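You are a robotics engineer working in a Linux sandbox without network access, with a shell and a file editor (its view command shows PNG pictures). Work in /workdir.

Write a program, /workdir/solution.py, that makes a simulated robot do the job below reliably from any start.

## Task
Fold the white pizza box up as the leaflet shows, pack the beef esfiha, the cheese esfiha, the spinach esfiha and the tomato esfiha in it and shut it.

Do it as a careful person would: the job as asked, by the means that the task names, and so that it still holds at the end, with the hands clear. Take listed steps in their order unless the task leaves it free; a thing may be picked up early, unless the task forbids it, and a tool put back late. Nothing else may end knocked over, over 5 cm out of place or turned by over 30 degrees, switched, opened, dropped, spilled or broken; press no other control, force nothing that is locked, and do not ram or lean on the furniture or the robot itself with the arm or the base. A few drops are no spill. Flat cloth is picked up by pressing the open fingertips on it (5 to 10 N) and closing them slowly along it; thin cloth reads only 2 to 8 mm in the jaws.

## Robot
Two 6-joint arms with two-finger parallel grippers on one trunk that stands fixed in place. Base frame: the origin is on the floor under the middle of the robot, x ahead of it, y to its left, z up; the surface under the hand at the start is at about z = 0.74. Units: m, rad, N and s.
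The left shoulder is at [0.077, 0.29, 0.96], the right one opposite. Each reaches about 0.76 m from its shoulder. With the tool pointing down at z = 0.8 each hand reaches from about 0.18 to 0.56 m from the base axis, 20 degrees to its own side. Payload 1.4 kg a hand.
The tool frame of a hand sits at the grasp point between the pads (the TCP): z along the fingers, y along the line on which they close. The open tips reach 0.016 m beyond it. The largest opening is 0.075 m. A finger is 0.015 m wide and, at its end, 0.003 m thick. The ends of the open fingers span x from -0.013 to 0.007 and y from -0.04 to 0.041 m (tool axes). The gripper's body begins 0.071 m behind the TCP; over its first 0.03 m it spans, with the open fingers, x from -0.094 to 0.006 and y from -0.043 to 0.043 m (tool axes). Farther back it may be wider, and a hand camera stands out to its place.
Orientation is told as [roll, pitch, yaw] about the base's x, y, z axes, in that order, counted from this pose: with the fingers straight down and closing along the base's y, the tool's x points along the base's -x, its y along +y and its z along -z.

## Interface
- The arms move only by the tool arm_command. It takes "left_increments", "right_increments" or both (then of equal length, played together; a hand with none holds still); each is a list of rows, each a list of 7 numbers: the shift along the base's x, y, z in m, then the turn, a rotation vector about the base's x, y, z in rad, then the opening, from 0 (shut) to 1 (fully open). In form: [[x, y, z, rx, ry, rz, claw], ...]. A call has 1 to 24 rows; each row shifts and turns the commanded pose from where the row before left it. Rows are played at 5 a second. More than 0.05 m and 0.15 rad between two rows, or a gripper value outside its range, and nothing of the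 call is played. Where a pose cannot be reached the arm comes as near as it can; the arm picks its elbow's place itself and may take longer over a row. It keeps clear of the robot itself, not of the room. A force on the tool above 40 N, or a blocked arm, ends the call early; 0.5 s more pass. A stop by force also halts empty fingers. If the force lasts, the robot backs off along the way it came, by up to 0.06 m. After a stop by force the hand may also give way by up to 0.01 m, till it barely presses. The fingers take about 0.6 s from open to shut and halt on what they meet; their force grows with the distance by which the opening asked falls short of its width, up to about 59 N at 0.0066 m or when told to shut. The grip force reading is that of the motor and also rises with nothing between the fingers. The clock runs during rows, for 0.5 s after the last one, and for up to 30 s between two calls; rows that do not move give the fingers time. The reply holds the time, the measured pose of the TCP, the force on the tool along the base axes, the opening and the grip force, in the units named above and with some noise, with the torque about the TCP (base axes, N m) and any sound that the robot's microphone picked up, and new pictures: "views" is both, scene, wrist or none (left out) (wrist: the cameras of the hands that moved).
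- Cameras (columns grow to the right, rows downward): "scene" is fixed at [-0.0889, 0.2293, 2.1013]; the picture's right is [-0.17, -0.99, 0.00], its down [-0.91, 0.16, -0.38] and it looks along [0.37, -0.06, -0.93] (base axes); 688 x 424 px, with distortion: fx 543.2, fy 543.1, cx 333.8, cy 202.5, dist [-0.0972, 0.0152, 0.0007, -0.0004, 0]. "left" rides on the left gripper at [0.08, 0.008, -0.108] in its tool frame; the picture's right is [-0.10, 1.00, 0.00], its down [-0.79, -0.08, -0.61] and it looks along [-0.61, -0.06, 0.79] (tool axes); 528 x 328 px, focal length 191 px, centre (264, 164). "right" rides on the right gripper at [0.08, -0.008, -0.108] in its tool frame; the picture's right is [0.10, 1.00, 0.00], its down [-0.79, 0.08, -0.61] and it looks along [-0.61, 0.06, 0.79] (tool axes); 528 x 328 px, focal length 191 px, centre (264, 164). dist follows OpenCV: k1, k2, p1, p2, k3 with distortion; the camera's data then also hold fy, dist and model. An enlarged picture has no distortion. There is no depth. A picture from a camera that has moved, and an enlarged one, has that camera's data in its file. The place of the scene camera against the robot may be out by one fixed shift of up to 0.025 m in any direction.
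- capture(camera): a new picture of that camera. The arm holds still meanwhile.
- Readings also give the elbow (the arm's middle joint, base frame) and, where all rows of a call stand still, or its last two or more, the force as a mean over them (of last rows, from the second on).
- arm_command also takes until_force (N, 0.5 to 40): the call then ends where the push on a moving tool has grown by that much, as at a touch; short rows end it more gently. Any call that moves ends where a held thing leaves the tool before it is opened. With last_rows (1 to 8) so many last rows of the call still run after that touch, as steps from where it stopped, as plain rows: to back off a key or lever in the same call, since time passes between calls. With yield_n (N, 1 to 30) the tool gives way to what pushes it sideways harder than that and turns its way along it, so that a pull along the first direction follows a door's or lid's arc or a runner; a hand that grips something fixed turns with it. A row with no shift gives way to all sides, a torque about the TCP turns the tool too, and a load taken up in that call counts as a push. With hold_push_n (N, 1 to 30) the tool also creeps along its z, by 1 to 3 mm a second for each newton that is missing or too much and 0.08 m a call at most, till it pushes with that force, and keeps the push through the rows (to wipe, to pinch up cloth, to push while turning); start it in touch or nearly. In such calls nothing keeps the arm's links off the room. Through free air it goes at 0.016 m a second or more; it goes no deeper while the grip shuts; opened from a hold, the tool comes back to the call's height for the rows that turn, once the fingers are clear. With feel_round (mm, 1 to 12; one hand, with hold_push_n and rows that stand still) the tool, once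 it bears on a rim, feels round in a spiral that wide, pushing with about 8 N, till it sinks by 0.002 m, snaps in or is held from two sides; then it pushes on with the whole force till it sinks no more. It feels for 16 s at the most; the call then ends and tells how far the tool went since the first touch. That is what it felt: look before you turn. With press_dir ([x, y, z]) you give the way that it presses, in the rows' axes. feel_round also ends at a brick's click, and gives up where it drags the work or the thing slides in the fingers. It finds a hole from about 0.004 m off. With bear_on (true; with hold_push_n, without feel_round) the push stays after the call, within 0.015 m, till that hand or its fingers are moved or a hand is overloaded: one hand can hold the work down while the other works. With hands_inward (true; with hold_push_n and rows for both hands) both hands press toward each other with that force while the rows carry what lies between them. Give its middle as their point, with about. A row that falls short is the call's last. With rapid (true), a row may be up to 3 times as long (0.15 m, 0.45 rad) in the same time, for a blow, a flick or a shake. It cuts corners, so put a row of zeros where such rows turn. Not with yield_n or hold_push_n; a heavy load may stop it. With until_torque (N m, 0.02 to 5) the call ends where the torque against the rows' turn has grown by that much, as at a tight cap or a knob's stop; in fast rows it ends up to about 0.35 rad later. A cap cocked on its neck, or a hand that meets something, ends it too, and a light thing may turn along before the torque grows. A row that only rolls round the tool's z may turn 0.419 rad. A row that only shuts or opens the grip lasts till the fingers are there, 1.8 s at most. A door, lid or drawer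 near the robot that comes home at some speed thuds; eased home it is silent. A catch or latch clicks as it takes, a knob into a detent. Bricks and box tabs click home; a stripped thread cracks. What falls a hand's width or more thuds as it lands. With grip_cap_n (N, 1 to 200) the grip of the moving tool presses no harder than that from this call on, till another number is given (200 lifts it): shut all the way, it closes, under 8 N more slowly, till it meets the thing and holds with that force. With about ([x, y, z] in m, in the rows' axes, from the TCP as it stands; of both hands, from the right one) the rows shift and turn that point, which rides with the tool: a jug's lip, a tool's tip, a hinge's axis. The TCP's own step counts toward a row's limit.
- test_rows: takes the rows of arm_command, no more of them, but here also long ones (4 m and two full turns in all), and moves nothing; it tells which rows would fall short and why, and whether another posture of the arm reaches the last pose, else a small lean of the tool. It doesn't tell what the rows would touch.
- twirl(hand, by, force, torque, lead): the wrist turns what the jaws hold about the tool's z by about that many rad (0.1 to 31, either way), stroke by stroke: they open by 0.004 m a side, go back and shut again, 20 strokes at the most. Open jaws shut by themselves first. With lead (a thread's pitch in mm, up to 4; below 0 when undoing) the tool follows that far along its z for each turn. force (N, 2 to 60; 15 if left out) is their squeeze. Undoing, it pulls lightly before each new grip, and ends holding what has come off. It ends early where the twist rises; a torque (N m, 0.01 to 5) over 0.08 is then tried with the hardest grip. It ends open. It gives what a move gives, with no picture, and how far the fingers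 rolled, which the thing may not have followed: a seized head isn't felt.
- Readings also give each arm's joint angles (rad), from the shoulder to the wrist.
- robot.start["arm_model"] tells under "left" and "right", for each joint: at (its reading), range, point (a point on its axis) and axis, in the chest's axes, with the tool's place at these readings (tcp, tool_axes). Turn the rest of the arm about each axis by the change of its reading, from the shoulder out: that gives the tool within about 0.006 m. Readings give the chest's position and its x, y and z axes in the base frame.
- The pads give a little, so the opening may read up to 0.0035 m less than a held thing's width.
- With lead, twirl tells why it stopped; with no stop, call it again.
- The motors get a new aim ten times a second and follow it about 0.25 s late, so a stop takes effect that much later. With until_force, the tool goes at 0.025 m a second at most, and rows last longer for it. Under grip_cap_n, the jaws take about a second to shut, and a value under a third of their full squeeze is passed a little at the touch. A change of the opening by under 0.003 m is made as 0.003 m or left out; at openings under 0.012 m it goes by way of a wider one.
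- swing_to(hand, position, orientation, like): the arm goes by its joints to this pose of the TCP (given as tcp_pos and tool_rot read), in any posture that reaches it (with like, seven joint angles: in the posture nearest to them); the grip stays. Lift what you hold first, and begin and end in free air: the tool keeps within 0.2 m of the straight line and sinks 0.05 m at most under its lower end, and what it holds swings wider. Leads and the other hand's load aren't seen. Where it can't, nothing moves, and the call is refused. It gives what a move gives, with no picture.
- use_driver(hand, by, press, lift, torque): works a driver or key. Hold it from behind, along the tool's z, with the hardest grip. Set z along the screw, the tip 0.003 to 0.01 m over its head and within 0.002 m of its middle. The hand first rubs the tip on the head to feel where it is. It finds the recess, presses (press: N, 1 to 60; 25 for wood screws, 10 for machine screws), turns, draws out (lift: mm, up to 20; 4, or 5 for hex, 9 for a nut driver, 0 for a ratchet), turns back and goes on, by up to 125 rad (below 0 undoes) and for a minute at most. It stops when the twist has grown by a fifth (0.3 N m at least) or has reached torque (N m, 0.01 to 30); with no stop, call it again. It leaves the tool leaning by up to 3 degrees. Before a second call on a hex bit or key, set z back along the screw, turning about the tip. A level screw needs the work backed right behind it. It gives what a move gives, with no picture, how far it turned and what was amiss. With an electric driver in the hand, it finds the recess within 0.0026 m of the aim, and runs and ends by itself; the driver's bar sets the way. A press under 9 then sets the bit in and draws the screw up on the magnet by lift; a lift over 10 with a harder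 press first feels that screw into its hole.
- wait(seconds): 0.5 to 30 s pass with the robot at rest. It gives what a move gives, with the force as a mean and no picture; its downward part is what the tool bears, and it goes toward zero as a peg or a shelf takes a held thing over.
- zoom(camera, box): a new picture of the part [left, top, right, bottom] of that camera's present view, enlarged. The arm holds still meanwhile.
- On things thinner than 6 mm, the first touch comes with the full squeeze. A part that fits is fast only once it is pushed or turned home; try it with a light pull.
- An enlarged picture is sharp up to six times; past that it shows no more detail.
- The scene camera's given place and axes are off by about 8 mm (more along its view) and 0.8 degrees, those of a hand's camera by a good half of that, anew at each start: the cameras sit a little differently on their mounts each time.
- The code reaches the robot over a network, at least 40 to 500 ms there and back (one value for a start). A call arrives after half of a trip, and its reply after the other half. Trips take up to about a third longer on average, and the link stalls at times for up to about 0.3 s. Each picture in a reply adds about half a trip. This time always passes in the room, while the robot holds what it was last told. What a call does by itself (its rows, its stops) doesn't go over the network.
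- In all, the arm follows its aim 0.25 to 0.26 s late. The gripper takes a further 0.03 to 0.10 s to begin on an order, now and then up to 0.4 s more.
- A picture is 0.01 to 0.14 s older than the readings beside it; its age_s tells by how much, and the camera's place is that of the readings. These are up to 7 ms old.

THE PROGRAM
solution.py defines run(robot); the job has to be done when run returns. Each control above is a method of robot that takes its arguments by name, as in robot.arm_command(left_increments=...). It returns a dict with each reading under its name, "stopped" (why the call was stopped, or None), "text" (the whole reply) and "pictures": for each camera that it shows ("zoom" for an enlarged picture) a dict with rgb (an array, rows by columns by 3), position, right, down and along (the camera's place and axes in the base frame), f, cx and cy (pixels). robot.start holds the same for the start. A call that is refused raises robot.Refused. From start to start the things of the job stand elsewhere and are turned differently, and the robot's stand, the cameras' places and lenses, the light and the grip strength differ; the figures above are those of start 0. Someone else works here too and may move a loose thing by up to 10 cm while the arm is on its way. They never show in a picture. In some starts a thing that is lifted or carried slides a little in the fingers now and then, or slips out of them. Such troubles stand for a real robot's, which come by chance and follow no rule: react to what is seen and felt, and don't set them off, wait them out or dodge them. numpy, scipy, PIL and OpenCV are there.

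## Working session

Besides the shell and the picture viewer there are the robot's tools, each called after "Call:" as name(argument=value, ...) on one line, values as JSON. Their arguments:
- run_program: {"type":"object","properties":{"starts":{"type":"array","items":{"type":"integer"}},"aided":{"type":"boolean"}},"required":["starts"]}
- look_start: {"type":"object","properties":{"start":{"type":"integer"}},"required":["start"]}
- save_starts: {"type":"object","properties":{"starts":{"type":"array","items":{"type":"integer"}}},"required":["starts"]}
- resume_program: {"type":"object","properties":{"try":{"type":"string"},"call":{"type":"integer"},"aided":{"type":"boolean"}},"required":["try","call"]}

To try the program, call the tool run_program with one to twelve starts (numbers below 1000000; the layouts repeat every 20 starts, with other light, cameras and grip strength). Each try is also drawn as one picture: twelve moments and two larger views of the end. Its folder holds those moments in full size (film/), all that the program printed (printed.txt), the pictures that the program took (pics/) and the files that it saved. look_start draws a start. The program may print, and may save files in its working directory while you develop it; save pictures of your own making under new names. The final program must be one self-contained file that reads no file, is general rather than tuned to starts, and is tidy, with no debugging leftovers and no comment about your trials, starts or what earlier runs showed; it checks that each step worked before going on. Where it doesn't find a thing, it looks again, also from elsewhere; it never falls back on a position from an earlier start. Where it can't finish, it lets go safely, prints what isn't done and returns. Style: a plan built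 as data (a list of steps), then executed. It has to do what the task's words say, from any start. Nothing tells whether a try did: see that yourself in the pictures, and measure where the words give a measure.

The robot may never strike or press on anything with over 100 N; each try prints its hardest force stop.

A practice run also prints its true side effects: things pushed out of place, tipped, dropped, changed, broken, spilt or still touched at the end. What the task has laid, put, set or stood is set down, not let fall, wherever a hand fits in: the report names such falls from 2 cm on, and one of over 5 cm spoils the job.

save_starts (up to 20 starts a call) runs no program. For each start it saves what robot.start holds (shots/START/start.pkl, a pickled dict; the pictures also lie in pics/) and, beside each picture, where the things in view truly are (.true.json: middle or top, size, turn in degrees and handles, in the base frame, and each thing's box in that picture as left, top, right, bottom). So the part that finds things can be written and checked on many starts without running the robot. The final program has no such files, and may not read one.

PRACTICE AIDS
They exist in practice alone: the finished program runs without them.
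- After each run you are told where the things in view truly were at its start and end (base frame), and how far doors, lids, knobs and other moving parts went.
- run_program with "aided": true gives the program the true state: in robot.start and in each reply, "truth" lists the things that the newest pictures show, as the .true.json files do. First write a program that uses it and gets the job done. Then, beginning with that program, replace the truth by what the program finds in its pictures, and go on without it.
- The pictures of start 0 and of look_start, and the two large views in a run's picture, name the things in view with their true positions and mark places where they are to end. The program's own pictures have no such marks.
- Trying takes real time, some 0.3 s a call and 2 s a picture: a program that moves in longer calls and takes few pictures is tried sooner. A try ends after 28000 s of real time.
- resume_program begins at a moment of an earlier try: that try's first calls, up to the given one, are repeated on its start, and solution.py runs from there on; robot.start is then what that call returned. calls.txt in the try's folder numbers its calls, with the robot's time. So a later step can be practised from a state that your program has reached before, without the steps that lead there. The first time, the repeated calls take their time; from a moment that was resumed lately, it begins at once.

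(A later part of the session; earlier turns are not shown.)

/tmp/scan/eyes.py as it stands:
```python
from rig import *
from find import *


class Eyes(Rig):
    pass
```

```bash
cd /workdir/dev; ls; wc -l *.py | grep -E "kin|model|vis|world|space|find|rig|eyes|job|steps|main|devlib|devrig"; cat ../runs/087_start72/brief.txt | cut -c1-220 | head -80
```

```text
b.sh
ba.py
ba2.py
brief.txt
build.sh
devlib.py
devrig.py
dry.py
dryall.sh
e1.py
e10.py
e11.py
e12.py
e13.py
e14.py
e15.py
e16.py
e17.py
e18.py
e19.py
e2.py
e20.py
e21.py
e22.py
e23.py
e24.py
e25.py
e3.py
e30.py
e4.py
e5.py
e6.py
e7.py
e8.py
e9.py
ed.py
eyes.py
find.py
job.py
job_rock.py
job_twistwing.py
kin.py
lg.py
main.py
model.py
mont.py
mot.py
old1
p1.py
p2.py
p3.py
p4.py
p5.py
replay.py
rig.py
scan.py
space.py
steps.py
t1.py
t10.py
t11.py
t12.py
t13.py
t14.py
t15.py
t16.py
t17.py
t18.py
t19.py
t2.py
t20.py
t21.py
t22.py
t23.py
t24.py
t25.py
t26.py
t27.py
t28.py
t29.py
t3.py
t30.py
t31.py
t32.py
t33.py
t34.py
t35.py
t36.py
t37.py
t38.py
t39.py
t4.py
t40.py
t41.py
t42.py
t43.py
t44.py
t45.py
t46.py
t47.py
t48.py
t49.py
t5.py
t50.py
t51.py
t52.py
t53.py
t54.py
t55.py
t56.py
t57.py
t58.py
t59.py
t6.py
t60.py
t61.py
t62.py
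t63.py
t64.py
t65.py
t66.py
t67.py
t68.py
t69.py
t7.py
t70.py
t71.py
t72.py
t73.py
t74.py
t75.py
t76.py
t77.py
t78.py
t79.py
t8.py
t80.py
t81.py
t82.py
t83.py
t84.py
t85.py
t86.py
t87.py
t88.py
t9.py
trace.txt
vis.py
world.py
    33 devlib.py
    88 devrig.py
   148 eyes.py
    84 find.py
   598 job.py
   257 job_rock.py
   349 job_twistwing.py
   136 kin.py
    13 main.py
    55 model.py
   181 rig.py
   103 space.py
   121 steps.py
   258 vis.py
   162 world.py
70 food s[-9.  3.] b[-8.  1.] c[-8.  2.] t[-10.   5.] 
82 table 0.297 0.706 
== raise the far side wall 0.5 @82 140s
82 plan ('left', [0.55, 30.0], array([  0.,   1.,   5., -15.]), array([  6.2, -27.2])) 
118 box [468. 239.  16.] [-0.  -0.3 -0.6] bearF=0(-15) sideF=23(+2)
122 box [472. 231.  15.] [ 4.  -8.  -1.2] bearF=0(-11)
== raise the far side wall 0.4 @122 249s
122 plan ('left', [0.53, 30.0], array([  0.,   1.,   5., -15.]), array([ 11.7, -34.4])) 
143 box [469. 240.  17.] [ 0.6 -1.9 -0.9] bearF=0(-16) sideF=53(-1)
147 box [465. 241.  17.] [-3.8 -1.  -0.3] fearF=0(-10)
== raise the far side wall 0.3 @147 336s
147 plan ('left', [0.31, 30.0], array([-25.,   1.,  10., -15.]), array([  7.8, -24.5])) 
171 box [463. 240.  18.] [-2.4 -2.8 -1.6] bearF=0(-14)
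175 box [459. 250.  19.] [-6.5  6.8 -0.3] bearF=0(-11)
== raise the far side wall 2.3 @175 424s
175 plan ('left', [0.65, 30.0], array([-25.,   1.,  10., -15.]), array([  5.6, -56.6])) 
201 box [458. 243.  21.] [-2.1 -1.5 -1.6] 
205 box [460. 240.  21.] [-0.3 -3.8 -1.7] 
== raise the far side wall 0.3 @205 507s
205 plan ('left', [0.72, 30.0], array([-50.,   1.,  15., -15.]), array([ 14.1, -34.2])) 
205 BACK OFF no clear way for the hands
217 box [460. 245.  21.] [-1.   0.9 -1.6] 
221 box [455. 246.  23.] [-5.9  2.  -0.2] 
== raise the far side wall 0.3 @221 547s
221 plan ('left', [0.55, 30.0], array([-50.,   0.,  10., -15.]), array([  8.2, -54.4])) 
245 box [459. 247.  22.] [-1.7  1.8 -1.3] sideF=82(-1)
249 box [459. 255.  23.] [-2.5 10.  -0.2] 
== raise the near side wall 3.1 @249 615s
249 plan (0.02, 'left', 'sideF', array([0., 0., 0.])) 
255 pinched l [93.9  0.6 23.2] F [-3.  2.  0.] 2.3 sideF=90 bearF=-1 fearF=-1 [-9.   9.9 -1.6]
MOVED 256 white pizza [ -61. -118.    0.]
261 box [405. 135.   8.] [-1.3  8.  -0.6] 
261 plan ('right', [2.73, 1.43], array([  0.,   0.,  22., -15.]), array([ -7.8, -35.2])) 
273 scoop r [-95.5  -1.9  31.7] F [-13.   0.   0.] [-3. -2. -3.] sideN=34 [-2.7  4.2 -0.8]
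285 box [406. 132.   7.] [-1.1  4.8 -1. ] bearN=-13(+3) sideN=87(+3) fearN=-13(+0)
== fold in the far back ear 0.0 @285 762s
285 plan ('left', [0.05, 30.0], array([  1.,   0., -10., 164.]), array([   0.1, -125. ])) 
297 pinched l [102.8 138.5  28.4] F [-3.  2.  1.] 2.1 bearF=-11 [-3.   2.9 -1.5]
308 box [407. 132.   7.] [ 0.3  4.7 -1. ] bearF=89(-1)
== fold in the near front ear 0.9 @308 837s
308 plan ('left', [0.91, 2.68], array([  0., -12., -10., 151.]), array([  56.8, -174.6])) 
MOVED 309 cheese esfi [31. -4.  0.]
320 pinched l [-104.5 -125.1   28.4] F [ 2. -2.  2.] 2.0 fearN=-21 front=1 sideN=88 bearF=89 [-2.2  0.  -0.1]
331 box [404. 132.   8.] [-1.7  5.7 -0.6] fearN=89(+0)
== fold in the near back ear 0.2 @331 910s
331 plan ('left', [0.19, 30.0], array([  1.,   0.,   5., 164.]), array([   0. , -124.9])) 
344 pinched l [-94.7 127.3  28.7] F [-1. -1. -1.] 2.1 bearN=-6 [-4.8  6.6  0. ]
359 box [404. 122.   7.] [-1.9 -4.2 -1.1] bearN=88(+1)
== fold in the far front ear 30.0 @359 982s
359 plan (0.0, 'left', 'sideN', array([1., 0., 0.])) 
365 pinched l [-91.6  -0.3  24.5] F [-2.  2.  0.] 2.3 sideN=90 bearN=88 [-0.5 -4.4 -0.9]
MOVED 366 white pizza [-37.  19.   0.]
371 box [368. 151.   1.] [-1.4  5.1 -0.8] 
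371 plan ('left', [0.86, 30.0], array([  0.,   0.,   5., 164.]), array([ -55.1, -173.2])) 
383 pinched l [  92.9 -136.6   25.3] F [ 6. -2. -0.] 2.1 fearF=4 [-3.2  6.2 -0.5]
MOVED 385 white pizza [35.  2.  0.]
MOVED 387 white pizza [-16.   7.   0.]
395 box [387. 158.  -5.] [-2.2  5.4 -0.4] sideF=78(+1) fearF=77(+0)
399 box [392. 153.  -4.] [ 3.2 -0.  -0.3] 
== fold in the far front ear 0.4 @399 1077s
399 plan ('left', [0.64, 30.0], array([  0., -12., -10., 164.]), array([ -59.1, -171. ])) 
411 pinched l [  61.6 -108.6   35.8] F [ 3. -2.  2.] 2.1 fearF=67 [ 6.5  5.6 -0.9]
MOVED 413 white pizza [13.  4.  0.]
422 box [395. 162.  -8.] [-3.5  4.2 -0.7] sideF=82(+0) fearF=86(+0)
== roll the front wall over the ears 0.2 @422 1142s
422 plan (0.23968696549579974, array([ 0.,  1.,  5., 15., 10.]), array([-2.7, 35.6])) 
HEARD 467 heard: click, click
475 box [398. 162.  -7.] [-0.9  4.3 -0.5] sideF=89(+1) top=80(-1) inner=99(-1) front=90(+1)
== fold in the far wing 23.2 @475 1247s
475 plan (0.0, 'left', 'sideN', array([1., 0., 0.])) 
481 pinched l [-91.3   0.2  25.3] F [ 2. -0. -0.] 2.3 inner=99 [-3.8  3.1 -0.8]
MOVED 482 white pizza [-39. -68.   1.]
487 box [360.  99.  -0.] [ 0.3  9.  -0.2] 
487 plan ('left', [0.57], array([ 25.,   1.,  15., -15.]), array([ -9.4, 208.9])) 
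523 box [361.  99.  -0.] [ 0.4  7.3 -0.2] 
== fold in the near wing 5.7 @523 1381s
523 plan (0.0, 'left', 'sideN', array([1., 0., 0.])) 
529 pinched l [-91.7   0.1  25.2] F [-0.  0. -1.] 2.3  [-0.9  6.2 -0.2]
MOVED 530 white pizza [42. 14.  0.]
535 box [403. 113. -13.] [ 1.   7.2 -0.2] 
```

```bash
cd /workdir/dev; cat steps.py main.py eyes.py
```

```text
from job import *

# words: what the step is called. action, part: the method that does it. folds: the angles at which a try may leave them; the last is the aim.
# slack: how far short of its aim the first fold may stay. home: where the box best stands for the step (x, y, yaw). Angles are in degrees.
Step = namedtuple('Step', 'words action part folds slack home')
WALLS, LID = (.37, .13, -3), (.365, .1, 0)
UPRIGHT = 0, 22, 45, 68, 110, 89
# Stages follow each other; the steps of one stage may go in any order.
PLAN = [
    [Step(f'raise the {words} side wall', 'raise_side', (name,), {name: UPRIGHT}, 6, WALLS) for words, name in (('far', 'sideF'), ('near', 'sideN'))],
    [Step(f'fold in the {words} ear', 'fold_ear', (name,), {name: UPRIGHT}, 5, WALLS)
     for words, name in (('far front', 'fearF'), ('far back', 'bearF'), ('near front', 'fearN'), ('near back', 'bearN'))],
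    [Step('roll the front wall over the ears', 'roll_front', (),
          dict(inner=(0, 0, 1, 4, 28, 57, 70, 60, 98), top=(0, 0, 1, 20, 48, 52, 25, 60, 81), front=(0, 20, 43, 50, 52, 52, 52, 75, 90)), 14, WALLS)],
    [Step(f'fold in the {words} wing', 'crease_wing', (name,), {name: UPRIGHT}, 11, LID) for words, name in (('far', 'wingF'), ('near', 'wingN'))],
    [Step('raise the back wall and the lid', 'raise_lid', (), dict(back=(0, 12, 25, 35), lid=(0, 0, 2, 9)), 12, LID)],
    [Step('fold in the flap', 'crease_flap', (), dict(flap=(0, 0, 22, 45, 68, 68, 68), back=(10, 22, 30, 26, 14, 36, 26)), 12, LID)],
    [Step(f'pack the {name} esfiha', 'pack', (name,), {}, 0, LID) for name in FILLINGS],
    [Step('shut the lid', 'shut', (),
          dict(lid=(9, 9, 15, 30, 45, 58, 78, 78, 86, 86, 94), back=(15, 35, 45, 47, 52, 58, 86, 86, 87, 87, 88), flap=(68, 68, 68, 68, 68, 72, 68, -7, 88, 88, 86),
               wingN=(90,) * 8 + (-7, 90, 90), wingF=(90,) * 8 + (90, -7, 90)), 11, LID)],
    [Step('press the lid down', 'press_lid', (), dict(lid=(86, 94), back=(87, 88)), 3.5, LID)],
]
EASY, MOST_TRIES = 1.7, 8


class Worker(Job):
    """Takes the steps of the plan: makes room for each, does it, and looks whether it is done."""

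    def done(self, step, tries=0):
        if step.action == 'pack':
            return self.in_box(*step.part) and (step.part[0] in self.set_down or tries > 2)
        short = [angles[-1] - self.world.angles[name] for name, angles in step.folds.items()]
        return short[0] < step.slack + min(3 * max(tries - 1, 0), 6) and max(short) < 40

    def cost(self, step, base):
        """How hard a step is with the box at this place."""
        here, self.world.base = self.world.base, base
        cost = next(getattr(self, step.action)(*step.part))
        self.world.base = here
        return cost

    def room(self, places):
        """How much room the card has at these places: to the stands, the robot, the table's edge and the tray."""
        card = card_cloud(np.eye(4), self.world.angles)[::17]
        pts = apply(places, card)
        x, high = pts[..., 0], card[:, 2] > .025
        room = [self.far - .008 - x.max(-1), x[..., high].min(-1, initial=1) - .18, np.minimum(x.mean(-1), places[..., 0, 3]) - self.near - .05]
        if self.tray is not None:
            room.append((np.abs(apply(inv(self.tray), pts[..., ~high, :])[..., :2]) - TRAY).max(-1).min(-1) - .015)
        return np.min(room, 0)

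    def make_room(self, step, cost):
        """Slides the box to a place where a step is easier, if there is one."""
        W = self.world
        g = grid(np.arange(.29, .54, .01), np.arange(.02, .3, .015), np.arange(-21, 22, 7))
        places = box_pose(g[:, 0], g[:, 1], g[:, 2] * DEG)
        g = (g - step.home) / (.03, .06, 12)
        odds = np.where(self.room(places) > 0, (g ** 2).sum(1), np.inf)
        best, least = (cost - .4, None), min(self.room(W.base), 0) - .003
        for _ in range(14):
            i = odds.argmin()
            if best[0] < EASY - .4 or odds[i] == np.inf:
                break
            odds += 3 * np.exp(-((g - g[i]) ** 2).sum(1) * 2)
            odds[i] = np.inf
            if self.room(W.base @ self.way_to(places[i])).min() > least:
                cost = self.cost(step, places[i])
                self.trace('place', None, None, (np.round(g[i] * (30, 60, 12) + vec(1000, 1000, 1) * step.home), round(cost, 1)))
                if cost < best[0]:
                    best = min(best, (cost + max(next(self.slide(places[i])) - 1.5, 0), places[i]), key=lambda place: place[0])
        if best[1] is not None:
            self.do(self.slide(best[1]))
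            self.survey()

    def do(self, action):
        if next(action) > HOPELESS / 2:
            raise Trouble('the hands cannot get at it')
        next(action, None)

    def attempt(self, step, cost):
        W, caution = self.world, 0
        before = {name: W.angles[name] for name in step.folds}
        try:
            if cost > EASY and self.standing():
                self.make_room(step, cost)
            self.do(getattr(self, step.action)(*step.part))
            W.doubt(**{name: (angles[-1], 7) for name, angles in step.folds.items()})
        except Trouble as trouble:
            print(f'While trying to {step.words}: {trouble}.')
            caution = (W.caution + .004) * isinstance(trouble, OutOfReach)
            self.back_off()
            W.doubt(.01, 3, **{k: (None, 10) for name in step.folds for k in lineage(name)})
        W.caution = 0
        guesses = [before] + [dict(zip(step.folds, angles)) for angles in zip(*step.folds.values())]
        self.survey(guesses)
        if step.folds and not self.done(step):
            self.survey(guesses, 1 + self.failures % 3)
        W.caution = caution

    def prepare(self):
        self.find_blank()
        self.learn_arm('left')
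        self.find_stands()
        self.learn_arm('right')
        self.find_tray()
        self.find_edge()

    def take(self, stage):
        tries = {step.words: 0 for step in stage}
        while todo := [step for step in stage if not self.done(step, tries[step.words])]:
            costs = []
            while len(costs) < len(todo) and min(costs, default=np.inf) > EASY:
                costs.append(self.cost(todo[len(costs)], self.world.base))
            step = todo[np.round(costs, 1).argmin()]
            self.failures = tries[step.words]
            if self.failures == MOST_TRIES:
                raise Trouble(f'{MOST_TRIES} tries to {step.words} have failed')
            self.attempt(step, min(costs) + 2 * (self.failures in (3, 6)))
            tries[step.words] += 1
            self.failures = 0


def run(robot):
    worker, stages = Worker(robot), list(PLAN)
    try:
        worker.prepare()
        while stages:
            worker.take(stages[0])
            stages.pop(0)
        print('The box is folded, packed and shut.')
    except Trouble as trouble:
        worker.back_off()
        print(f'Stopped: {trouble}. Not done:', '; '.join(step.words for stage in stages for step in stage if not worker.done(step)))
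from rig import *

# Where to look for the esfihas: how far before the stands, y, and the hand's yaw.
FOOD_LOOKS = (.2, -.2, 80), (.2, -.32, 70), (.2, -.08, 80), (.17, -.25, 0), (.31, -.25, 0), (.25, -.42, 50)
# Where to look at the box from: the hand, its distance and its yaw.
BOX_LOOKS = ('left', .2, 0), ('left', .17, -60), ('right', .17, 60), ('left', .24, 50)


class Eyes(Rig):
    """Finds things with the hands' cameras."""

    def look_from(self, h, at, distance, yaw, slant=0):
        """A view with the fingers pointing at a place from this far, as nearly at this slant as the arm can."""
        heading, g = self.heading(h, at), grid((-25, 0, 25), (0, 8, 16, 24, 32, 40), (-40, -20, 0, 20, 40), (1, .8, 1.25))
        T = placed(down(yaw + g[:, 0], g[:, 1], heading + g[:, 2]), np.outer(distance * g[:, 3], (-.12, 0, 1)), at)
        S = self.stance(h, T, WIDE)
        cost = ((g - (0, 0, 0, 1)) ** 2 / vec(60, np.inf, 90, .4) ** 2).sum(1) + 8 * (1 - T[:, :3, 2] @ down(yaw, slant, yaw)[:, 2])
        cost += squeeze(S.own, .02) + squeeze(S.gap_to_things(self.cloud(), tips=-1, most=.02), .02)
        targets = {other(h): (PARK[other(h)], None), h: (T[cost.argmin()], WIDE)}
        try:
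            self.travel(**targets)
        except Trouble:
            self.back_off()
            self.travel(**targets)
        return self.picture(h)

    def locate(self, view, places, guesses=()):
        """Fits the box where it is believed to be, failing that at other places, then with other guesses at its folds. Gives the fit, or None."""
        W = self.world
        best = W.fit(view, 2)
        if best.share < .72:
            _, pts, along, free = rim_points(W.base, W.angles, view.prior[:3, 3])
            view.T, before = view.prior, W.P.copy()
            starts = best_places(view, places, apply(inv(W.base), pts), along @ W.base[:3, :3], free, .016, 5)
            W.doubt(.015, 4)
            elsewhere = max((W.fit(view, 1, T) for T in starts), key=lambda fit: fit.score)
            if elsewhere.score > best.score + 6:
                best = elsewhere
            else:
                W.P = before
        for guess in guesses:
            if best.share < .72:
                fit = W.fit(view, int(best.share < .66), best.base, {**best.angles, **guess})
                best = fit if fit.score > best.score + 2 else best
        best = best.among([{k: W.angles[k] for guess in guesses for k in guess}, *guesses])
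        self.trace('locate', None, None, (round(best.share, 2), round(best.score), round(best.lead, 1)))
        if best.share > .5 and best.score > 10:
            W.accept(best)
            return best
        return None

    def nearby(self):
        """Poses to which someone may have moved the box."""
        shifts = grid(*[np.arange(-.12, .121, .012)] * 2, np.arange(-32, 33, 4))
        return self.world.base @ pose(spin(UP, shifts[:, 2]), shifts * (1, 1, 0))

    def find_blank(self):
        W = self.world
        places = box_pose(*grid(np.arange(.15, .7, .015), np.arange(-.15, .45, .015), np.radians(np.arange(-48, 49, 4))).T)
        W.doubt(.05, 10)
        found = any(self.locate(W.view(h, self.last['pictures'][h]), places) for h in HANDS)
        for y, tilt in ((.3, 0), (.15, 25), (.35, 25)):
            if not found:
                self.travel(right=(PARK['right'], WIDE), left=(pose(down(0, tilt), (.3, y, 1.02)), WIDE))
                found = self.locate(self.picture('left'), places)
        if not found:
            raise Trouble('no pizza box is to be seen')
        self.far = card_cloud(W.base, W.angles)[:, 0].max() + .02

    def learn_arm(self, h):
        """Looks at the flat blank in several postures, and at the fingertips, to learn where the hand truly is."""
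        W, side = self.world, np.sign(self.world.chain[h].points[0][1])
        for v, distance, roll in ((.07, .15, 0), (0, .09, 65), (.04, .04, 20), (0, .1, -60), (.09, .1, -20)):
            at = apply(W.base, vec(0, v * side, 0))
            self.locate(self.look_from(h, at, distance, self.heading(h, at) + roll * side), self.nearby())
            if distance < .05:
                W.see_tips(h, self.call('zoom', camera=h, box=[170, 110, 358, 227])['pictures']['zoom'])

    def find_stands(self):
        W, views = self.world, []
        for v, yaw in ((.12, -80), (.05, 80), (.25, -70), (.15, 0)):
            views.append(self.look_from('left', apply(W.base, vec(0, v, 0)), .2, yaw))
            self.locate(views[-1], self.nearby())
            if len(views) > 1 and (far := foot_of_stands(views, card_cloud(W.base, W.angles))):
                self.far = far
                return
        raise Trouble('the free part of the table is not to be made out')

    def find_edge(self):
        """Looks ahead from close to the robot for the table's near edge."""
        W, views = self.world, []
        for h, y in (('right', -.14), ('left', .44), ('left', .14)):
            self.travel(**{other(h): (PARK[other(h)], None), h: (pose(down(), (.245, y, .9)), WIDE)})
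            views.append(self.picture(h))
        self.near = table_edge(views, np.r_[card_cloud(W.base, W.angles), self.others()], self.far)
        self.trace('table', None, None, (self.near, self.far))

    def food_in(self, view):
        found = find_food(view, self.far)
        self.food.update(found)
        return found

    def look_for_food(self, *names):
        """Looks at these esfihas where they were last seen, and then all over the table and into the box."""
        W, missing = self.world, set(names)
        last = [self.food[name] for name in names if name in self.food]
        looks = [('right', np.mean(last, 0), .2 if len(names) > 1 else .13, 80)] if last else []
        looks += [('right', vec(self.far - x, y, TABLE), .22, yaw) for x, y, yaw in FOOD_LOOKS] + [('left', W.base[:3, 3], .2, 0)]
        for h, at, distance, yaw in looks:
            view = self.look_from(h, at, distance, yaw)
            missing -= set(self.food_in(view))
            if not missing:
                return view
        raise Trouble('no ' + ' or '.join(sorted(missing)) + ' esfiha is to be seen')

    def find_tray(self):
        for _ in range(2):
            view = self.look_for_food(*FILLINGS)
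        self.tray = find_tray(view, np.array(list(self.food.values())))
        self.trace('food', None, None, None)

    def survey(self, guesses=(), first=0):
        """Sees where the box stands and, looking on till a view decides it, which guess at some folds is right. The lid's height is seen aslant."""
        W, folds, found = self.world, {k for guess in guesses for k in guess}, False
        W.doubt(.004, 1.2)
        for k, (h, distance, yaw) in enumerate(BOX_LOOKS[first:] + BOX_LOOKS[:first]):
            at = card_cloud(W.base, W.angles, set(PANELS) - folds if folds and k + first else ()).mean(0) * (1, 1, 0) + UP * TABLE
            at, slant = (apply(W.base, vec(0, .12, .06)), 24) if 'back' in folds else (at, 0)
            with suppress(Trouble):
                view = self.look_from(h, at, distance, yaw, slant)
                if fit := self.locate(view, self.nearby(), guesses):
                    found = True
                    self.food_in(view)
                    if fit.lead > 3:
                        return
                    W.doubt(**dict.fromkeys(folds, (None, 7)))
        if not found:
            raise Trouble('the box is not to be seen')

    def see(self, h):
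        """Checks from close by that the box is where it was, and sets the hand right against it."""
        W = self.world
        W.doubt(.001, .2)
        fit = W.fit(self.picture(h), 1)
        self.trace('see', None, None, (round(fit.share, 2), round(fit.score)))
        if fit.share < .4:
            raise Trouble('the box is not where it was')
        W.accept(fit)
```

```bash
cd /workdir/dev; cat ../runs/087_start72/brief.txt | cut -c1-220 | tail -n +81
```

```text
535 plan ('left', [2.37], array([-10.,   0.,   5.,  15.]), array([-19.2, 174.7])) 
572 box [401. 114. -16.] [ 3.8  5.2 -0.1] 
576 box [395. 104. -17.] [-2.4 -5.1 -1.2] wingN=48(+0) wingF=96(+0)
== fold in the near wing 1.5 @576 1539s
576 plan ('left', [1.69], array([-10.,   0.,  15.,  15.]), array([-31. , 174.7])) 
598 box [399. 112. -17.] [ 2.5  2.6 -0.3] bearN=85(+1) wingN=94(+0)
== raise the back wall and the lid 30.0 @598 1616s
598 plan (0.0, 'left', 'sideN', array([1., 0., 0.])) 
604 pinched l [-91.2   1.   24.9] F [ 0. -0. -1.] 2.3  [ 0.5  2.  -1. ]
MOVED 605 white pizza [-39. -18.   0.]
610 box [360.  97.   0.] [ 1.4  5.5 -0. ] 
610 plan (1.0663955041642053, array([  0.,   0.,  10., -15.]), array([  5.7, -26.9])) 
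645 box [363. 100.   0.] [ 4.3  6.6 -0.2] 
649 box [359.  88.  -0.] [ 0.4 -5.8 -0.8] top=80(-6)
== raise the back wall and the lid 1.1 @649 1769s
649 plan (1.3515657377465793, array([ 40.,   0.,  15., -15.]), array([-19.3, -26.8])) 
686 box [360.  98.  -0.] [-0.1  3.  -0.2] lid=10(+1) bearN=90(-4) back=32(-2) top=80(-6)
== fold in the flap 0.4 @686 1863s
686 plan ('left', [0.36, 30.0], array([  1.,  30.,   0., 130.]), array([0.1, 0.1])) 
698 pinched l [  2.3 293.4 157.4] F [-2.  8.  6.] 0.0 flap=3 [-2.5  8.   2.4]
698 BACK OFF the card is not between the fingers
706 box [366.  93.  -2.] [4.7 2.9 0.1] lid=13(-2) back=5(+2) top=80(-7)
710 box [362.  86.  -3.] [ 0.1 -3.3 -0.3] top=80(-7)
== fold in the flap 0.9 @710 1933s
710 plan ('left', [0.98, 30.0], array([  1.,  45.,   0., 130.]), array([25.,  0.])) 
714 BACK OFF the box is not where it was
722 box [368.  96.  -2.] [6.7 6.  0.5] top=80(-7)
726 box [363.  91.  -3.] [1.8 1.8 0.2] top=80(-7)
== fold in the flap 1.0 @726 1985s
726 plan ('left', [1.21, 30.0], array([  1.,  45.,   0., 130.]), array([-5.6,  2. ])) 
730 BACK OFF the box is not where it was
740 box [366.  92.  -3.] [4.4 2.4 0.1] top=80(-7)
744 box [368. 100.  -2.] [ 6.8 10.8  1.2] top=80(-7)
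== fold in the flap 3.5 @744 2031s
744 plan (0.13, 'left', 'sideF', array([0., 0., 0.])) 
750 pinched l [90.8  0.1 24.8] F [-0.  1.  2.] 2.3 back=5 [ 2.3 14.7 -0.8]
MOVED 751 white pizza [-18. -50.   0.]
756 box [348.  43.  -6.] [ 1.4  5.6 -0.3] top=80(-7)
756 plan ('left', [0.89, 30.0], array([  1.,  45.,   0., 130.]), array([ 4. , -4.4])) 
768 pinched l [  0.4 332.7  66.2] F [-1. -2.  0.] 2.1 flap=0 [ 1.5  6.7 -0.1]
779 box [354.  47.  -6.] [5.9 6.8 0.5] lid=11(-2) flap=70(-78) top=80(-7)
783 box [348.  38.  -7.] [ 0.1 -1.7 -0. ] flap=70(-77) top=80(-7)
== fold in the flap 30.0 @783 2144s
783 BACK OFF the hands cannot get at it
791 box [355.  47.  -6.] [7.2 6.9 0.7] top=80(-7) flap=70(-78)
795 box [348.  39.  -7.] [-0.3 -0.7 -0.4] top=80(-7) flap=70(-77)
== fold in the flap 12.7 @795 2194s
795 plan ('left', [12.97, 30.0], array([  1.,  45.,   0., 130.]), array([25.1,  0.1])) 
795 BACK OFF no clear way for the hands
803 box [355.  46.  -6.] [6.9 6.  0.5] flap=70(-78) top=80(-7)
807 box [356.  52.  -6.] [ 7.3 12.3  0.8] top=80(-7) inner=99(-7)
== fold in the flap 32.0 @807 2250s
807 plan (0.02, 'right', 'sideN', array([0., 0., 0.])) 
814 pinched r [-92.9   1.   25.4] F [1. 2. 2.] 2.3 back=4 [ 0.4  7.2 -0.1]
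MOVED 815 white pizza [13. 45.  0.]
821 box [362.  87.  -1.] [ 0.2  2.1 -0.5] top=80(-7) inner=99(-7)
821 BACK OFF the hands cannot get at it
829 box [363.  88.  -1.] [ 1.1  3.  -0.5] flap=70(-79) top=80(-8)
833 box [361.  78.  -2.] [-0.9 -6.9 -1. ] flap=70(-78) top=80(-8)
== fold in the flap 30.0 @833 2329s
833 BACK OFF the hands cannot get at it
841 box [364.  89.  -1.] [ 2.4  3.9 -0.3] top=80(-8) flap=70(-79)
845 box [365.  88.  -0.] [3.1 2.7 0.5] flap=70(-70) top=80(-8) inner=99(-7)
GAVE UP 8 tries to fold in the flap have failed
TIME 2376 cpu 341 sim 1915 {'arm_command': 1645, 'wait': 220, 'capture': 82, 'zoom': 2}
```

```bash
cd /workdir/dev; sed -n 1,300p job.py
```

```text
from eyes import *

CREASE = .34
HOPELESS = 30
BRACE = vec(.55, .55, 0)
FLAT = pose(p=UP * CARD / 2)
AHEAD = vec(0, -1, 0)
SPOTS = np.c_[grid((.042, -.042), (.044, -.04)), [CARD] * 4]
HEEL = vec(-.026, 0, -.02)  # From a fingertip to where the finger's slanting edge leaves the card that it pinches.
INSIDE = (-.055, -.025, 0, .025, .055)


def lowest_tip(R):
    """The corner of the fingertip that comes down first."""
    return TIP + np.clip(-R[..., 2, :1] * .05, -.006, .006) * vec(1, 0, 0)


def edgewise(heading, flip):
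    """A hand that lies in the flat card's plane, pointing this way, with a finger on either face."""
    return spin(UP, heading) @ np.c_[(0, 1, 0), UP, (1, 0, 0)] @ spin(UP, 180 * flip)


def free_edge(name, states):
    """In each state, in the box's axes: the middle of a panel's free edge, the way out to it and the way in which it folds."""
    _, hinge, axis, outline = PANELS[name]
    out = np.cross(UP, axis)
    T = np.array([panel_poses(FLAT, state)[name] for state in states])
    reach = ((outline - hinge[:2]) @ out[:2]).max() - (.003 if name == 'inner' else 0)
    return apply(T, hinge + out * reach), T[:, :3, :3] @ out, T[:, :3, 2]


def outer_face(name, states, reach):
    """In each state, in the box's axes: the place on a panel's outer face this far from its hinge, the way in which it folds and the way out along it."""
    _, hinge, axis, _ = PANELS[name]
    T = np.array([panel_poses(FLAT, state)[name] for state in states])
    along = T[:, :3, :3] @ np.cross(UP, axis)
    return apply(T, hinge - UP * CARD / 2) + along * np.reshape(reach, (-1, 1)), T[:, :3, 2], along


class Grasp:
    """Ways to set a hand across a hinge of the flat card: a place along it, either way round, tilted across it and along it."""

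    def __init__(self, name, along, flip, wedge, lean):
        self.name, self.along, self.flip, self.wedge, self.lean = name, *(np.asarray(a)[..., None] for a in (along, flip, wedge, lean))
        self.axis = PANELS[name][2]
        self.out = np.cross(UP, self.axis)

    def attitude(self, wedge, lean=None):
        return spin(self.axis, -wedge) @ spin(self.out, self.lean if lean is None else lean) @ np.c_[-self.axis, self.out, -UP] @ spin(UP, 180 * self.flip)

    def finger(self, outward):
        """The point of a fingertip that lies this far outward from the middle of the jaws."""
        return lowest_tip(self.attitude(self.wedge)) + ((1 - 2 * self.flip) * outward)[..., None] * vec(0, 1, 0)

    def pushing(self, states, depth, outward=WIDE / 2, wedge=None):
        """Poses in which a fingertip, so deep past the panel's edge, holds it in these states: the outer finger's pad, or the inner one's back."""
        wedge = self.wedge if wedge is None else wedge
        edge, radial, normal = free_edge(self.name, states)
        angle = np.degrees(np.arctan2(radial[:, 2], radial @ self.out) + 1) % 360 - np.degrees(1)
        face = spin(self.axis, np.maximum(angle, 90 - wedge + 11 * (outward <= 0))) @ self.out
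        tips = edge - normal * CARD / 2 - np.asarray(depth)[..., None] * face + self.along[..., None] * self.axis
        return placed(self.attitude(wedge), self.finger(outward), tips)

    def level(self):
        return Grasp(self.name, *(a[..., 0] for a in (self.along, self.flip, self.wedge, 0 * self.lean)))


class Hands(Eyes):
    """What the hands can do with the card."""

    def __init__(self, robot):
        super().__init__(robot)
        self.chance, self.failures, self.set_down = np.random.default_rng(0), 0, set()

    def waver(self, n):
        """Chance additions to the cost of n ways, so that a step that has failed is not tried in just the same way again."""
        return self.chance.random(n) * min(self.failures, 3) * .4

    def holds(self, h, us, vs, force):
        """The ways in which a hand can press on the card where it lies on the table, with their cost."""
        spots = grid(us, vs)
        at = apply(self.world.base, np.c_[spots, np.full(len(spots), CARD / 2)])
        heading = self.heading(h, at.mean(0))
        g = grid(np.arange(-105, 106, 35), (0, 12, 24, 33, 40, 45), (-75, -50, -25, 0, 25, 50, 75))
        g = g[(g[:, 1] > 0) | (g[:, 2] == 0)]
        R = down(heading + g[:, 0], g[:, 1], heading + g[:, 2])
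        T = placed(R, lowest_tip(R), at[:, None]).reshape(-1, 4, 4)
        off_middle = (((spots - spots.mean(0)) / (np.ptp(spots, axis=0) / 2)) ** 2).sum(1)
        cost = ((g[:, 1] / 70) ** 2 + (.1 * off_middle + squeeze(at[:, 0] - self.near - .01, .005))[:, None]).ravel()
        cost += squeeze(self.world.chain[h].solve(T)[1], .015)
        keep = np.argsort(cost)[:2500]
        S = self.stance(h, T[keep], 0, force)
        cost = cost[keep] + squeeze(S.reach, .015) / 2 + squeeze(S.body, .014) + self.waver(len(keep)) / 2
        keep = np.argsort(cost)[:1200]
        return S.part(keep), cost[keep]

    def pair(self, h, paths, cost, grip, us, vs, states, push=NONE):
        """Picks one of a working hand's paths, and a pose for the other hand to hold the card down meanwhile, in line with the push."""
        push = self.world.base[:3, :3] @ push
        forces = np.outer(np.arange(paths.shape[1]) < 2, push)
        S = self.stance(h, paths, grip, forces)
        cost = cost + self.waver(len(cost)) + squeeze(S.reach.min(1), .012) + squeeze(np.minimum(S.body.min(1), self.stance(h, paths[:, 0], grip, -UP * 8).body + .006), .01)
        cost += squeeze(S.gap_to_things(cKDTree(self.others()), tips=1).min(1), .015)
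        if push.any():
            J = self.world.chain[h].jacobian(S.q[:, 0], apply(paths[:, 0], TIP) - unit(push) * WIDE / 2)[:, :3]
            lift = (J * J[:, 2:] * (1 / STIFFNESS + FLEX)).sum(-1)
            cost += np.maximum(lift @ unit(push) / lift[:, 2], 0) ** 2
        best = HOPELESS, 0, None
        if cost.min() > HOPELESS:
            return best
        holds, hold_cost = self.holds(other(h), us, vs, -UP * 24 - push * BRACE)
        cloud, crowding = self.cloud(*states), np.full(len(hold_cost), np.nan)
        for i in np.argsort(cost)[:25]:
            total = cost[i] + hold_cost + np.cross(apply(holds.T, TIP) - apply(paths[i, 0], TIP), push)[:, 2] ** 2 + np.nan_to_num(crowding)
            for some in np.array_split(np.argsort(total), 12):
                if total[some[0]] > best[0] - .03:
                    break
                total[some] += squeeze(holds.part(some).gap_to_arm(S.part(i)), .02)
                new = some[np.isnan(crowding[some]) & (total[some] < best[0])]
                crowding[new] = squeeze(holds.part(new).gap_to_things(cloud), .012)
                total[new] += crowding[new]
                best = min(best, (total[some].min(), i, holds.T[some[total[some].argmin()]]), key=lambda plan: plan[0])
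        return best

    def footing(self, grasp):
        """For each way to take a flat panel's edge: a cost for want of table under the finger, and whether the finger has room beside the table."""
        edge = free_edge(grasp.name, [{}])[0] + grasp.along * grasp.axis
        x = apply(self.world.base, edge[:, None] + grid((-.012, .012), (-.012, .022)) @ np.array([grasp.axis, grasp.out]))[..., 0]
        return 2 * squeeze(x.min(1) - self.near + .007, .01), x.max(1) < self.near - .003

    def feel(self, h, T, point, level=TABLE):
        """Lowers a point of the hand onto a level surface to learn how high the hand truly is."""
        W, ch = self.world, self.world.chain[h]
        lever = ch.jacobian(ch.solve(T)[0], apply(T, point))[2] ** 2
        give, flex = (lever / STIFFNESS).sum(), lever @ FLEX
        T = moved(T, UP * (level + .003 - apply(T, point)[2]))
        for depth in np.arange(0, .014 + 14 * give, max(4 * give, .001)):
            self.go(h, T, force=-UP * depth / give)
            at, read = apply(W.tool(h), point), self.last[h + '_force'][2]
            borne = ((at[2] - level - .003 + depth) / give + read) / 2
            if depth and (borne > 6 and read < 2 * borne - 4 or read > 12):
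                too_high = at[2] + max(borne, read) * flex - level
                self.trace('felt', h, point, vec(depth / give, borne, too_high * 1000))
                if too_high > .016:
                    raise Trouble('the hand has come down on something')
                return W.touched(h, at, too_high, .0005 + 2.5 * flex)
        raise Trouble('the table is not where it was seen')

    def begin(self, h, T, grip, hold, force):
        """Brings a hand to where it starts its work, and has the other one press the card down."""
        self.travel(**{other(h): (moved(hold, UP * .015), 0), h: (T, grip)})
        self.see(h)
        self.hold(other(h), hold, force)
        self.see(h)

    def hold(self, h, T, force):
        self.feel(h, T, lowest_tip(T[:3, :3]), TABLE + CARD)
        self.play({h: [(T, None, -UP * force * share) for share in (.2, .4, .6, .8, .9, 1)]})
        self.holding[h] = -UP * force, BRACE

    def local(self, h):
        """The true pose of a tool in the box's axes."""
        return inv(self.in_world(np.eye(4))) @ self.tool(h)

    def keep_to(self, h, T, otherwise):
        """Checks that a hand has got to its pose: one that is far off has met more resistance, or less, than the card offers."""
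        if np.abs((self.local(h) - T)[1:3, 3]).max() > .018:
            raise Trouble(otherwise)

    def let_go(self, h, away=UP * .015):
        T, push = self.goal[h], self.push[h]
        self.holding.pop(h, None)
        self.play({h: [(T, None, push * share) for share in (.6, .3, 0)] + [(moved(T, away), None, NONE)]})

    def path(self, poses, forces=NONE, grips=None):
        """Poses and forces, given in the box's axes, as a path to play."""
        poses = self.in_world(poses.reshape(-1, 4, 4))
        return list(zip(poses, np.broadcast_to(grips, len(poses)), np.broadcast_to(forces, (len(poses), 3)) @ self.world.base[:3, :3].T))

    def work(self, h, poses, forces=NONE, grips=None, **kw):
        """Takes a hand through poses and forces given in the box's axes, while the holding hand leans against it."""
        paths = {h: self.path(poses, forces, grips)}
        if other(h) in self.holding:
            force, share = self.holding[other(h)]
            paths[other(h)] = [(self.goal[other(h)], None, force - push * share) for _, _, push in paths[h]]
        self.play(paths, **kw)

    def prise(self, h, grasp, states, push, lever):
        """Lifts a flat panel: one corner of a fingertip raises its cut edge a little by friction, and the other corner is rolled under it."""
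        edge, radial, normal = free_edge(grasp.name, states)
        edge, side = edge - normal * CARD / 2 + grasp.along * grasp.axis, np.sign(grasp.lean)
        corner = TIP + (1 - 2 * grasp.flip) * vec(side[0] * .006, WIDE / 2, 0)
        lifts = np.maximum(CREASE / lever - push * radial[:, 2], 0)

        def poses(at, lean, yaw):
            return placed(spin(UP, side * yaw) @ grasp.attitude(grasp.wedge, side * lean), corner, at)

        def where():
            return apply(self.local(h), corner)
        outside, full = poses(edge[0] + grasp.out * .007, 0, 8)[0], abs(grasp.lean[0])
        self.work(h, moved(outside, UP * .008))
        self.feel(h, self.in_world(outside), corner + (1 - 2 * grasp.flip) * vec(0, .003, 0))
        self.work(h, moved(outside, UP * .0007 - np.outer((0, 3, 7, 7, 7, 7, 7, 7), grasp.out / 1000)), np.outer((0, 0, 0, .2, .4, .6, .8, 1), -grasp.out * push) - UP)
        self.trace('in', h, corner, '')
        gap = UP * min(.09 * lever, .005)
        legs = [(edge[0] + gap * part, [0], [8], lifts[0] * share) for part, share in ((.6, .2), (.9, .3), (1, .3))]
        legs += [(edge[0] + gap, full * vec(.3, .65, 1, 1, 1), [8, 8, 8, 2, -4], lifts[0] * .2)]
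        legs += [(at, [full], [-4], lift) for at, lift in zip(edge[1:], lifts[1:])]
        lag = 0
        for at, lean, yaw, lift in legs:
            self.work(h, poses(at + UP * lag, vec(*lean), vec(*yaw)), UP * lift - grasp.out * push)
            miss = where() - at
            self.trace('prise', h, corner, np.round(miss * 1000, 1))
            lag = np.clip(lag - .8 * miss[2], -.006, .015)
            if miss @ grasp.out < -.02:
                self.work(h, poses(at + UP * .03, full, 0))
                raise Trouble('the edge slipped off the finger')

    def scoop(self, h, grasp, states, push, lever):
        """Lifts a flat panel that overhangs the table, with a finger's pad under its edge."""
        poses, radial = grasp.level().pushing(states, .009), free_edge(grasp.name, states)[1]
        lifts = np.maximum(CREASE / lever - push * radial[:, 2], 0)
        self.work(h, moved(poses[0], np.outer((10, 10, 3, 0, 0, 0, 0, 0), grasp.out / 1000) + np.outer((.02, 0, 0, 0, 0, 0, 0, 0), UP)), np.outer((0, 0, 0, .2, .4, .6, .8, 1), -grasp.out * push))
        self.work(h, poses, np.outer(lifts, UP) - grasp.out * push)
        self.trace('scoop', h, TIP, np.round((self.local(h) - poses[-1])[:3, 3] * 1000))

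    def trace(self, *a):
        pass


class Job(Hands):
    def fold_over(self, name, push, most, dwell, alongs, vs, hands):
        """Gets under a flat panel's edge and holds the panel so far over, and for so long, that it springs back to upright."""
        W, lever = self.world, np.ptp(PANELS[name][3][:, 0])
        flat, g = W.angles[name] < 10, grid(alongs, (0, 1), (5, 10, 15), (-15, 15))
        brink, overhangs = self.footing(Grasp(name, *g.T))
        cost = .3 * (g[:, 0] / .1) ** 2 + ((g[:, 2] - 12) / 20) ** 2 + brink * (flat & ~overhangs)
        g[:, 2] += 12 * overhangs
        angles = np.linspace(max(W.angles[name] - 8, 12), most, 24)
        states = [{name: a} for a in angles]
        depth, grips = np.interp(angles, (12, 45), (.005, lever / 4)), np.interp(angles, (30, 90), (WIDE, .026))
        ways = Grasp(name, *g.T)
        first = ways.level().pushing([{}] if flat else states[:1], 0 if flat else depth[0])
        paths = self.in_world(np.concatenate([first, ways.pushing(states, depth, grips / 2)[:, [0, 5, 10, 15, 20, 23]]], 1))
        plans = [(*self.pair(h, paths, cost, .05, ways.out[0] * vec(-.005, .01, .025), vs, states[12::5], -ways.out * push * flat), h) for h in hands]
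        cost, i, hold, h = min(plans, key=lambda plan: plan[0])
        yield cost
        self.trace('plan', None, None, (h, [round(float(p[0]), 2) for p in plans], g[i] * (1000, 1, 1, 1), apply(inv(W.base) @ hold, TIP)[:2] * 1000))
        grasp, cracking = Grasp(name, *g[i]), [{name: a} for a in (0, 11, 17, 24, 31, 37)]
        self.begin(h, moved(paths[i, 0], W.base[:3, :3] @ grasp.out * .008 + UP * .035), WIDE, hold, 26)
        if flat:
            (self.scoop if overhangs[i] else self.prise)(h, grasp, cracking, push, lever)
            self.work(h, moved(self.local(h), np.outer((0, 0, 0, .012), grasp.out)), np.outer((.6, .3, 0, 0), -grasp.out * push))
        _, radial, normal = free_edge(name, states)
        poses = grasp.pushing(states, depth, grips / 2)
        forces = normal * np.interp(angles - angles[0], (0, 18), (0, 1))[:, None] * np.interp(angles, (130, 150), (7, 11))[:, None]
        forces -= radial * np.interp(angles, (12, 20, 60), (0, 4, 0))[:, None] * flat
        self.work(h, moved(poses[0], grasp.out * .01 - UP * .002))
        self.work(h, poses, forces, grips)
        self.trace('over', h, grasp.finger(vec(grips[-1] / 2))[0], '')
        self.call('wait', seconds=dwell)
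        self.trace('over', h, grasp.finger(vec(grips[-1] / 2))[0], '')
        back = np.flatnonzero(angles > 62)[::-1]
        self.work(h, poses[back], forces[back] * np.linspace(1, 0, len(back))[:, None], grips[back])
        self.work(h, moved(poses[back[-1]], UP * .035))
        self.let_go(other(h))
        W.doubt(**{k: (-16, 8) for k in FOLDS if PANELS[k][0] == name})

    def raise_side(self, name):
        return self.fold_over(name, 13, 150, 8, (-.05, -.025, 0, .025, .05), (-.06, -.03, 0, .03, .06), HANDS)

    def crease_wing(self, name):
        return self.fold_over(name, 16, 160, 1, np.sign(PANELS[name][1][0]) * vec(.025, .01, -.01, -.03), (.175, .19, .205, .22, .24), ['left'])

    def slide(self, target):
        """Takes the box by a standing wall and slides it to a new place."""
        W, grasps, cost = self.world, [], []
        g = grid((0, 1), (-.04, 0, .04), (-40, -20, 0, 20, 40))
        for name in self.standing():
            R = Grasp(name, *g.T[[1, 0]], 0 * g[:, 0], g[:, 2]).attitude(np.zeros((len(g), 1)))[:, 0]
            middle, inward, _ = outer_face(name, [W.angles], .023)
            grasps += list(placed(R, TIP, middle + inward * (.005 if name == 'front' else .0015) + g[:, 1:2] * PANELS[name][2]))
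            cost += list((g[:, 2] / 60) ** 2 + (g[:, 1] / .1) ** 2)
        grasps, cloud = np.array(grasps), self.cloud(leave=('front', 'top', 'inner', 'sideN', 'sideF'))
        paths, best = self.in_world(self.way_to(target) @ grasps[:, None]), (np.inf,)
        for h in HANDS:
            S = self.stance(h, np.concatenate([paths, moved(paths[:, [0, -1]], UP * .05)], 1), .04)
            total = cost + squeeze(S.reach.min(1), .02) + squeeze(S.body.min(1), .02) + squeeze(S.gap_to_things(cKDTree(self.others())).min(1), .015)
            total += squeeze(self.stance(h, paths[:, 0], .04).gap_to_things(cloud), .008) + self.waver(len(total))
            best = min(best, (total.min(), total.argmin(), h))
        cost, i, h = best
        yield cost
        wall = self.standing()[i // len(g)]
        self.trace('plan', None, None, (round(cost, 2), h, wall, g[i % len(g)]))
        self.travel(**{other(h): (PARK[other(h)], None), h: (moved(paths[i, 0], UP * .045), .04)})
        self.see(h)
        self.work(h, grasps[[i] * 2])
        self.work(h, grasps[[i] * 6], grips=0, grip_cap_n=25)
        self.trace('pinched', h, TIP, self.last[h + '_opening'] * 1000)
        held = inv(self.tool(h)) @ W.base
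```

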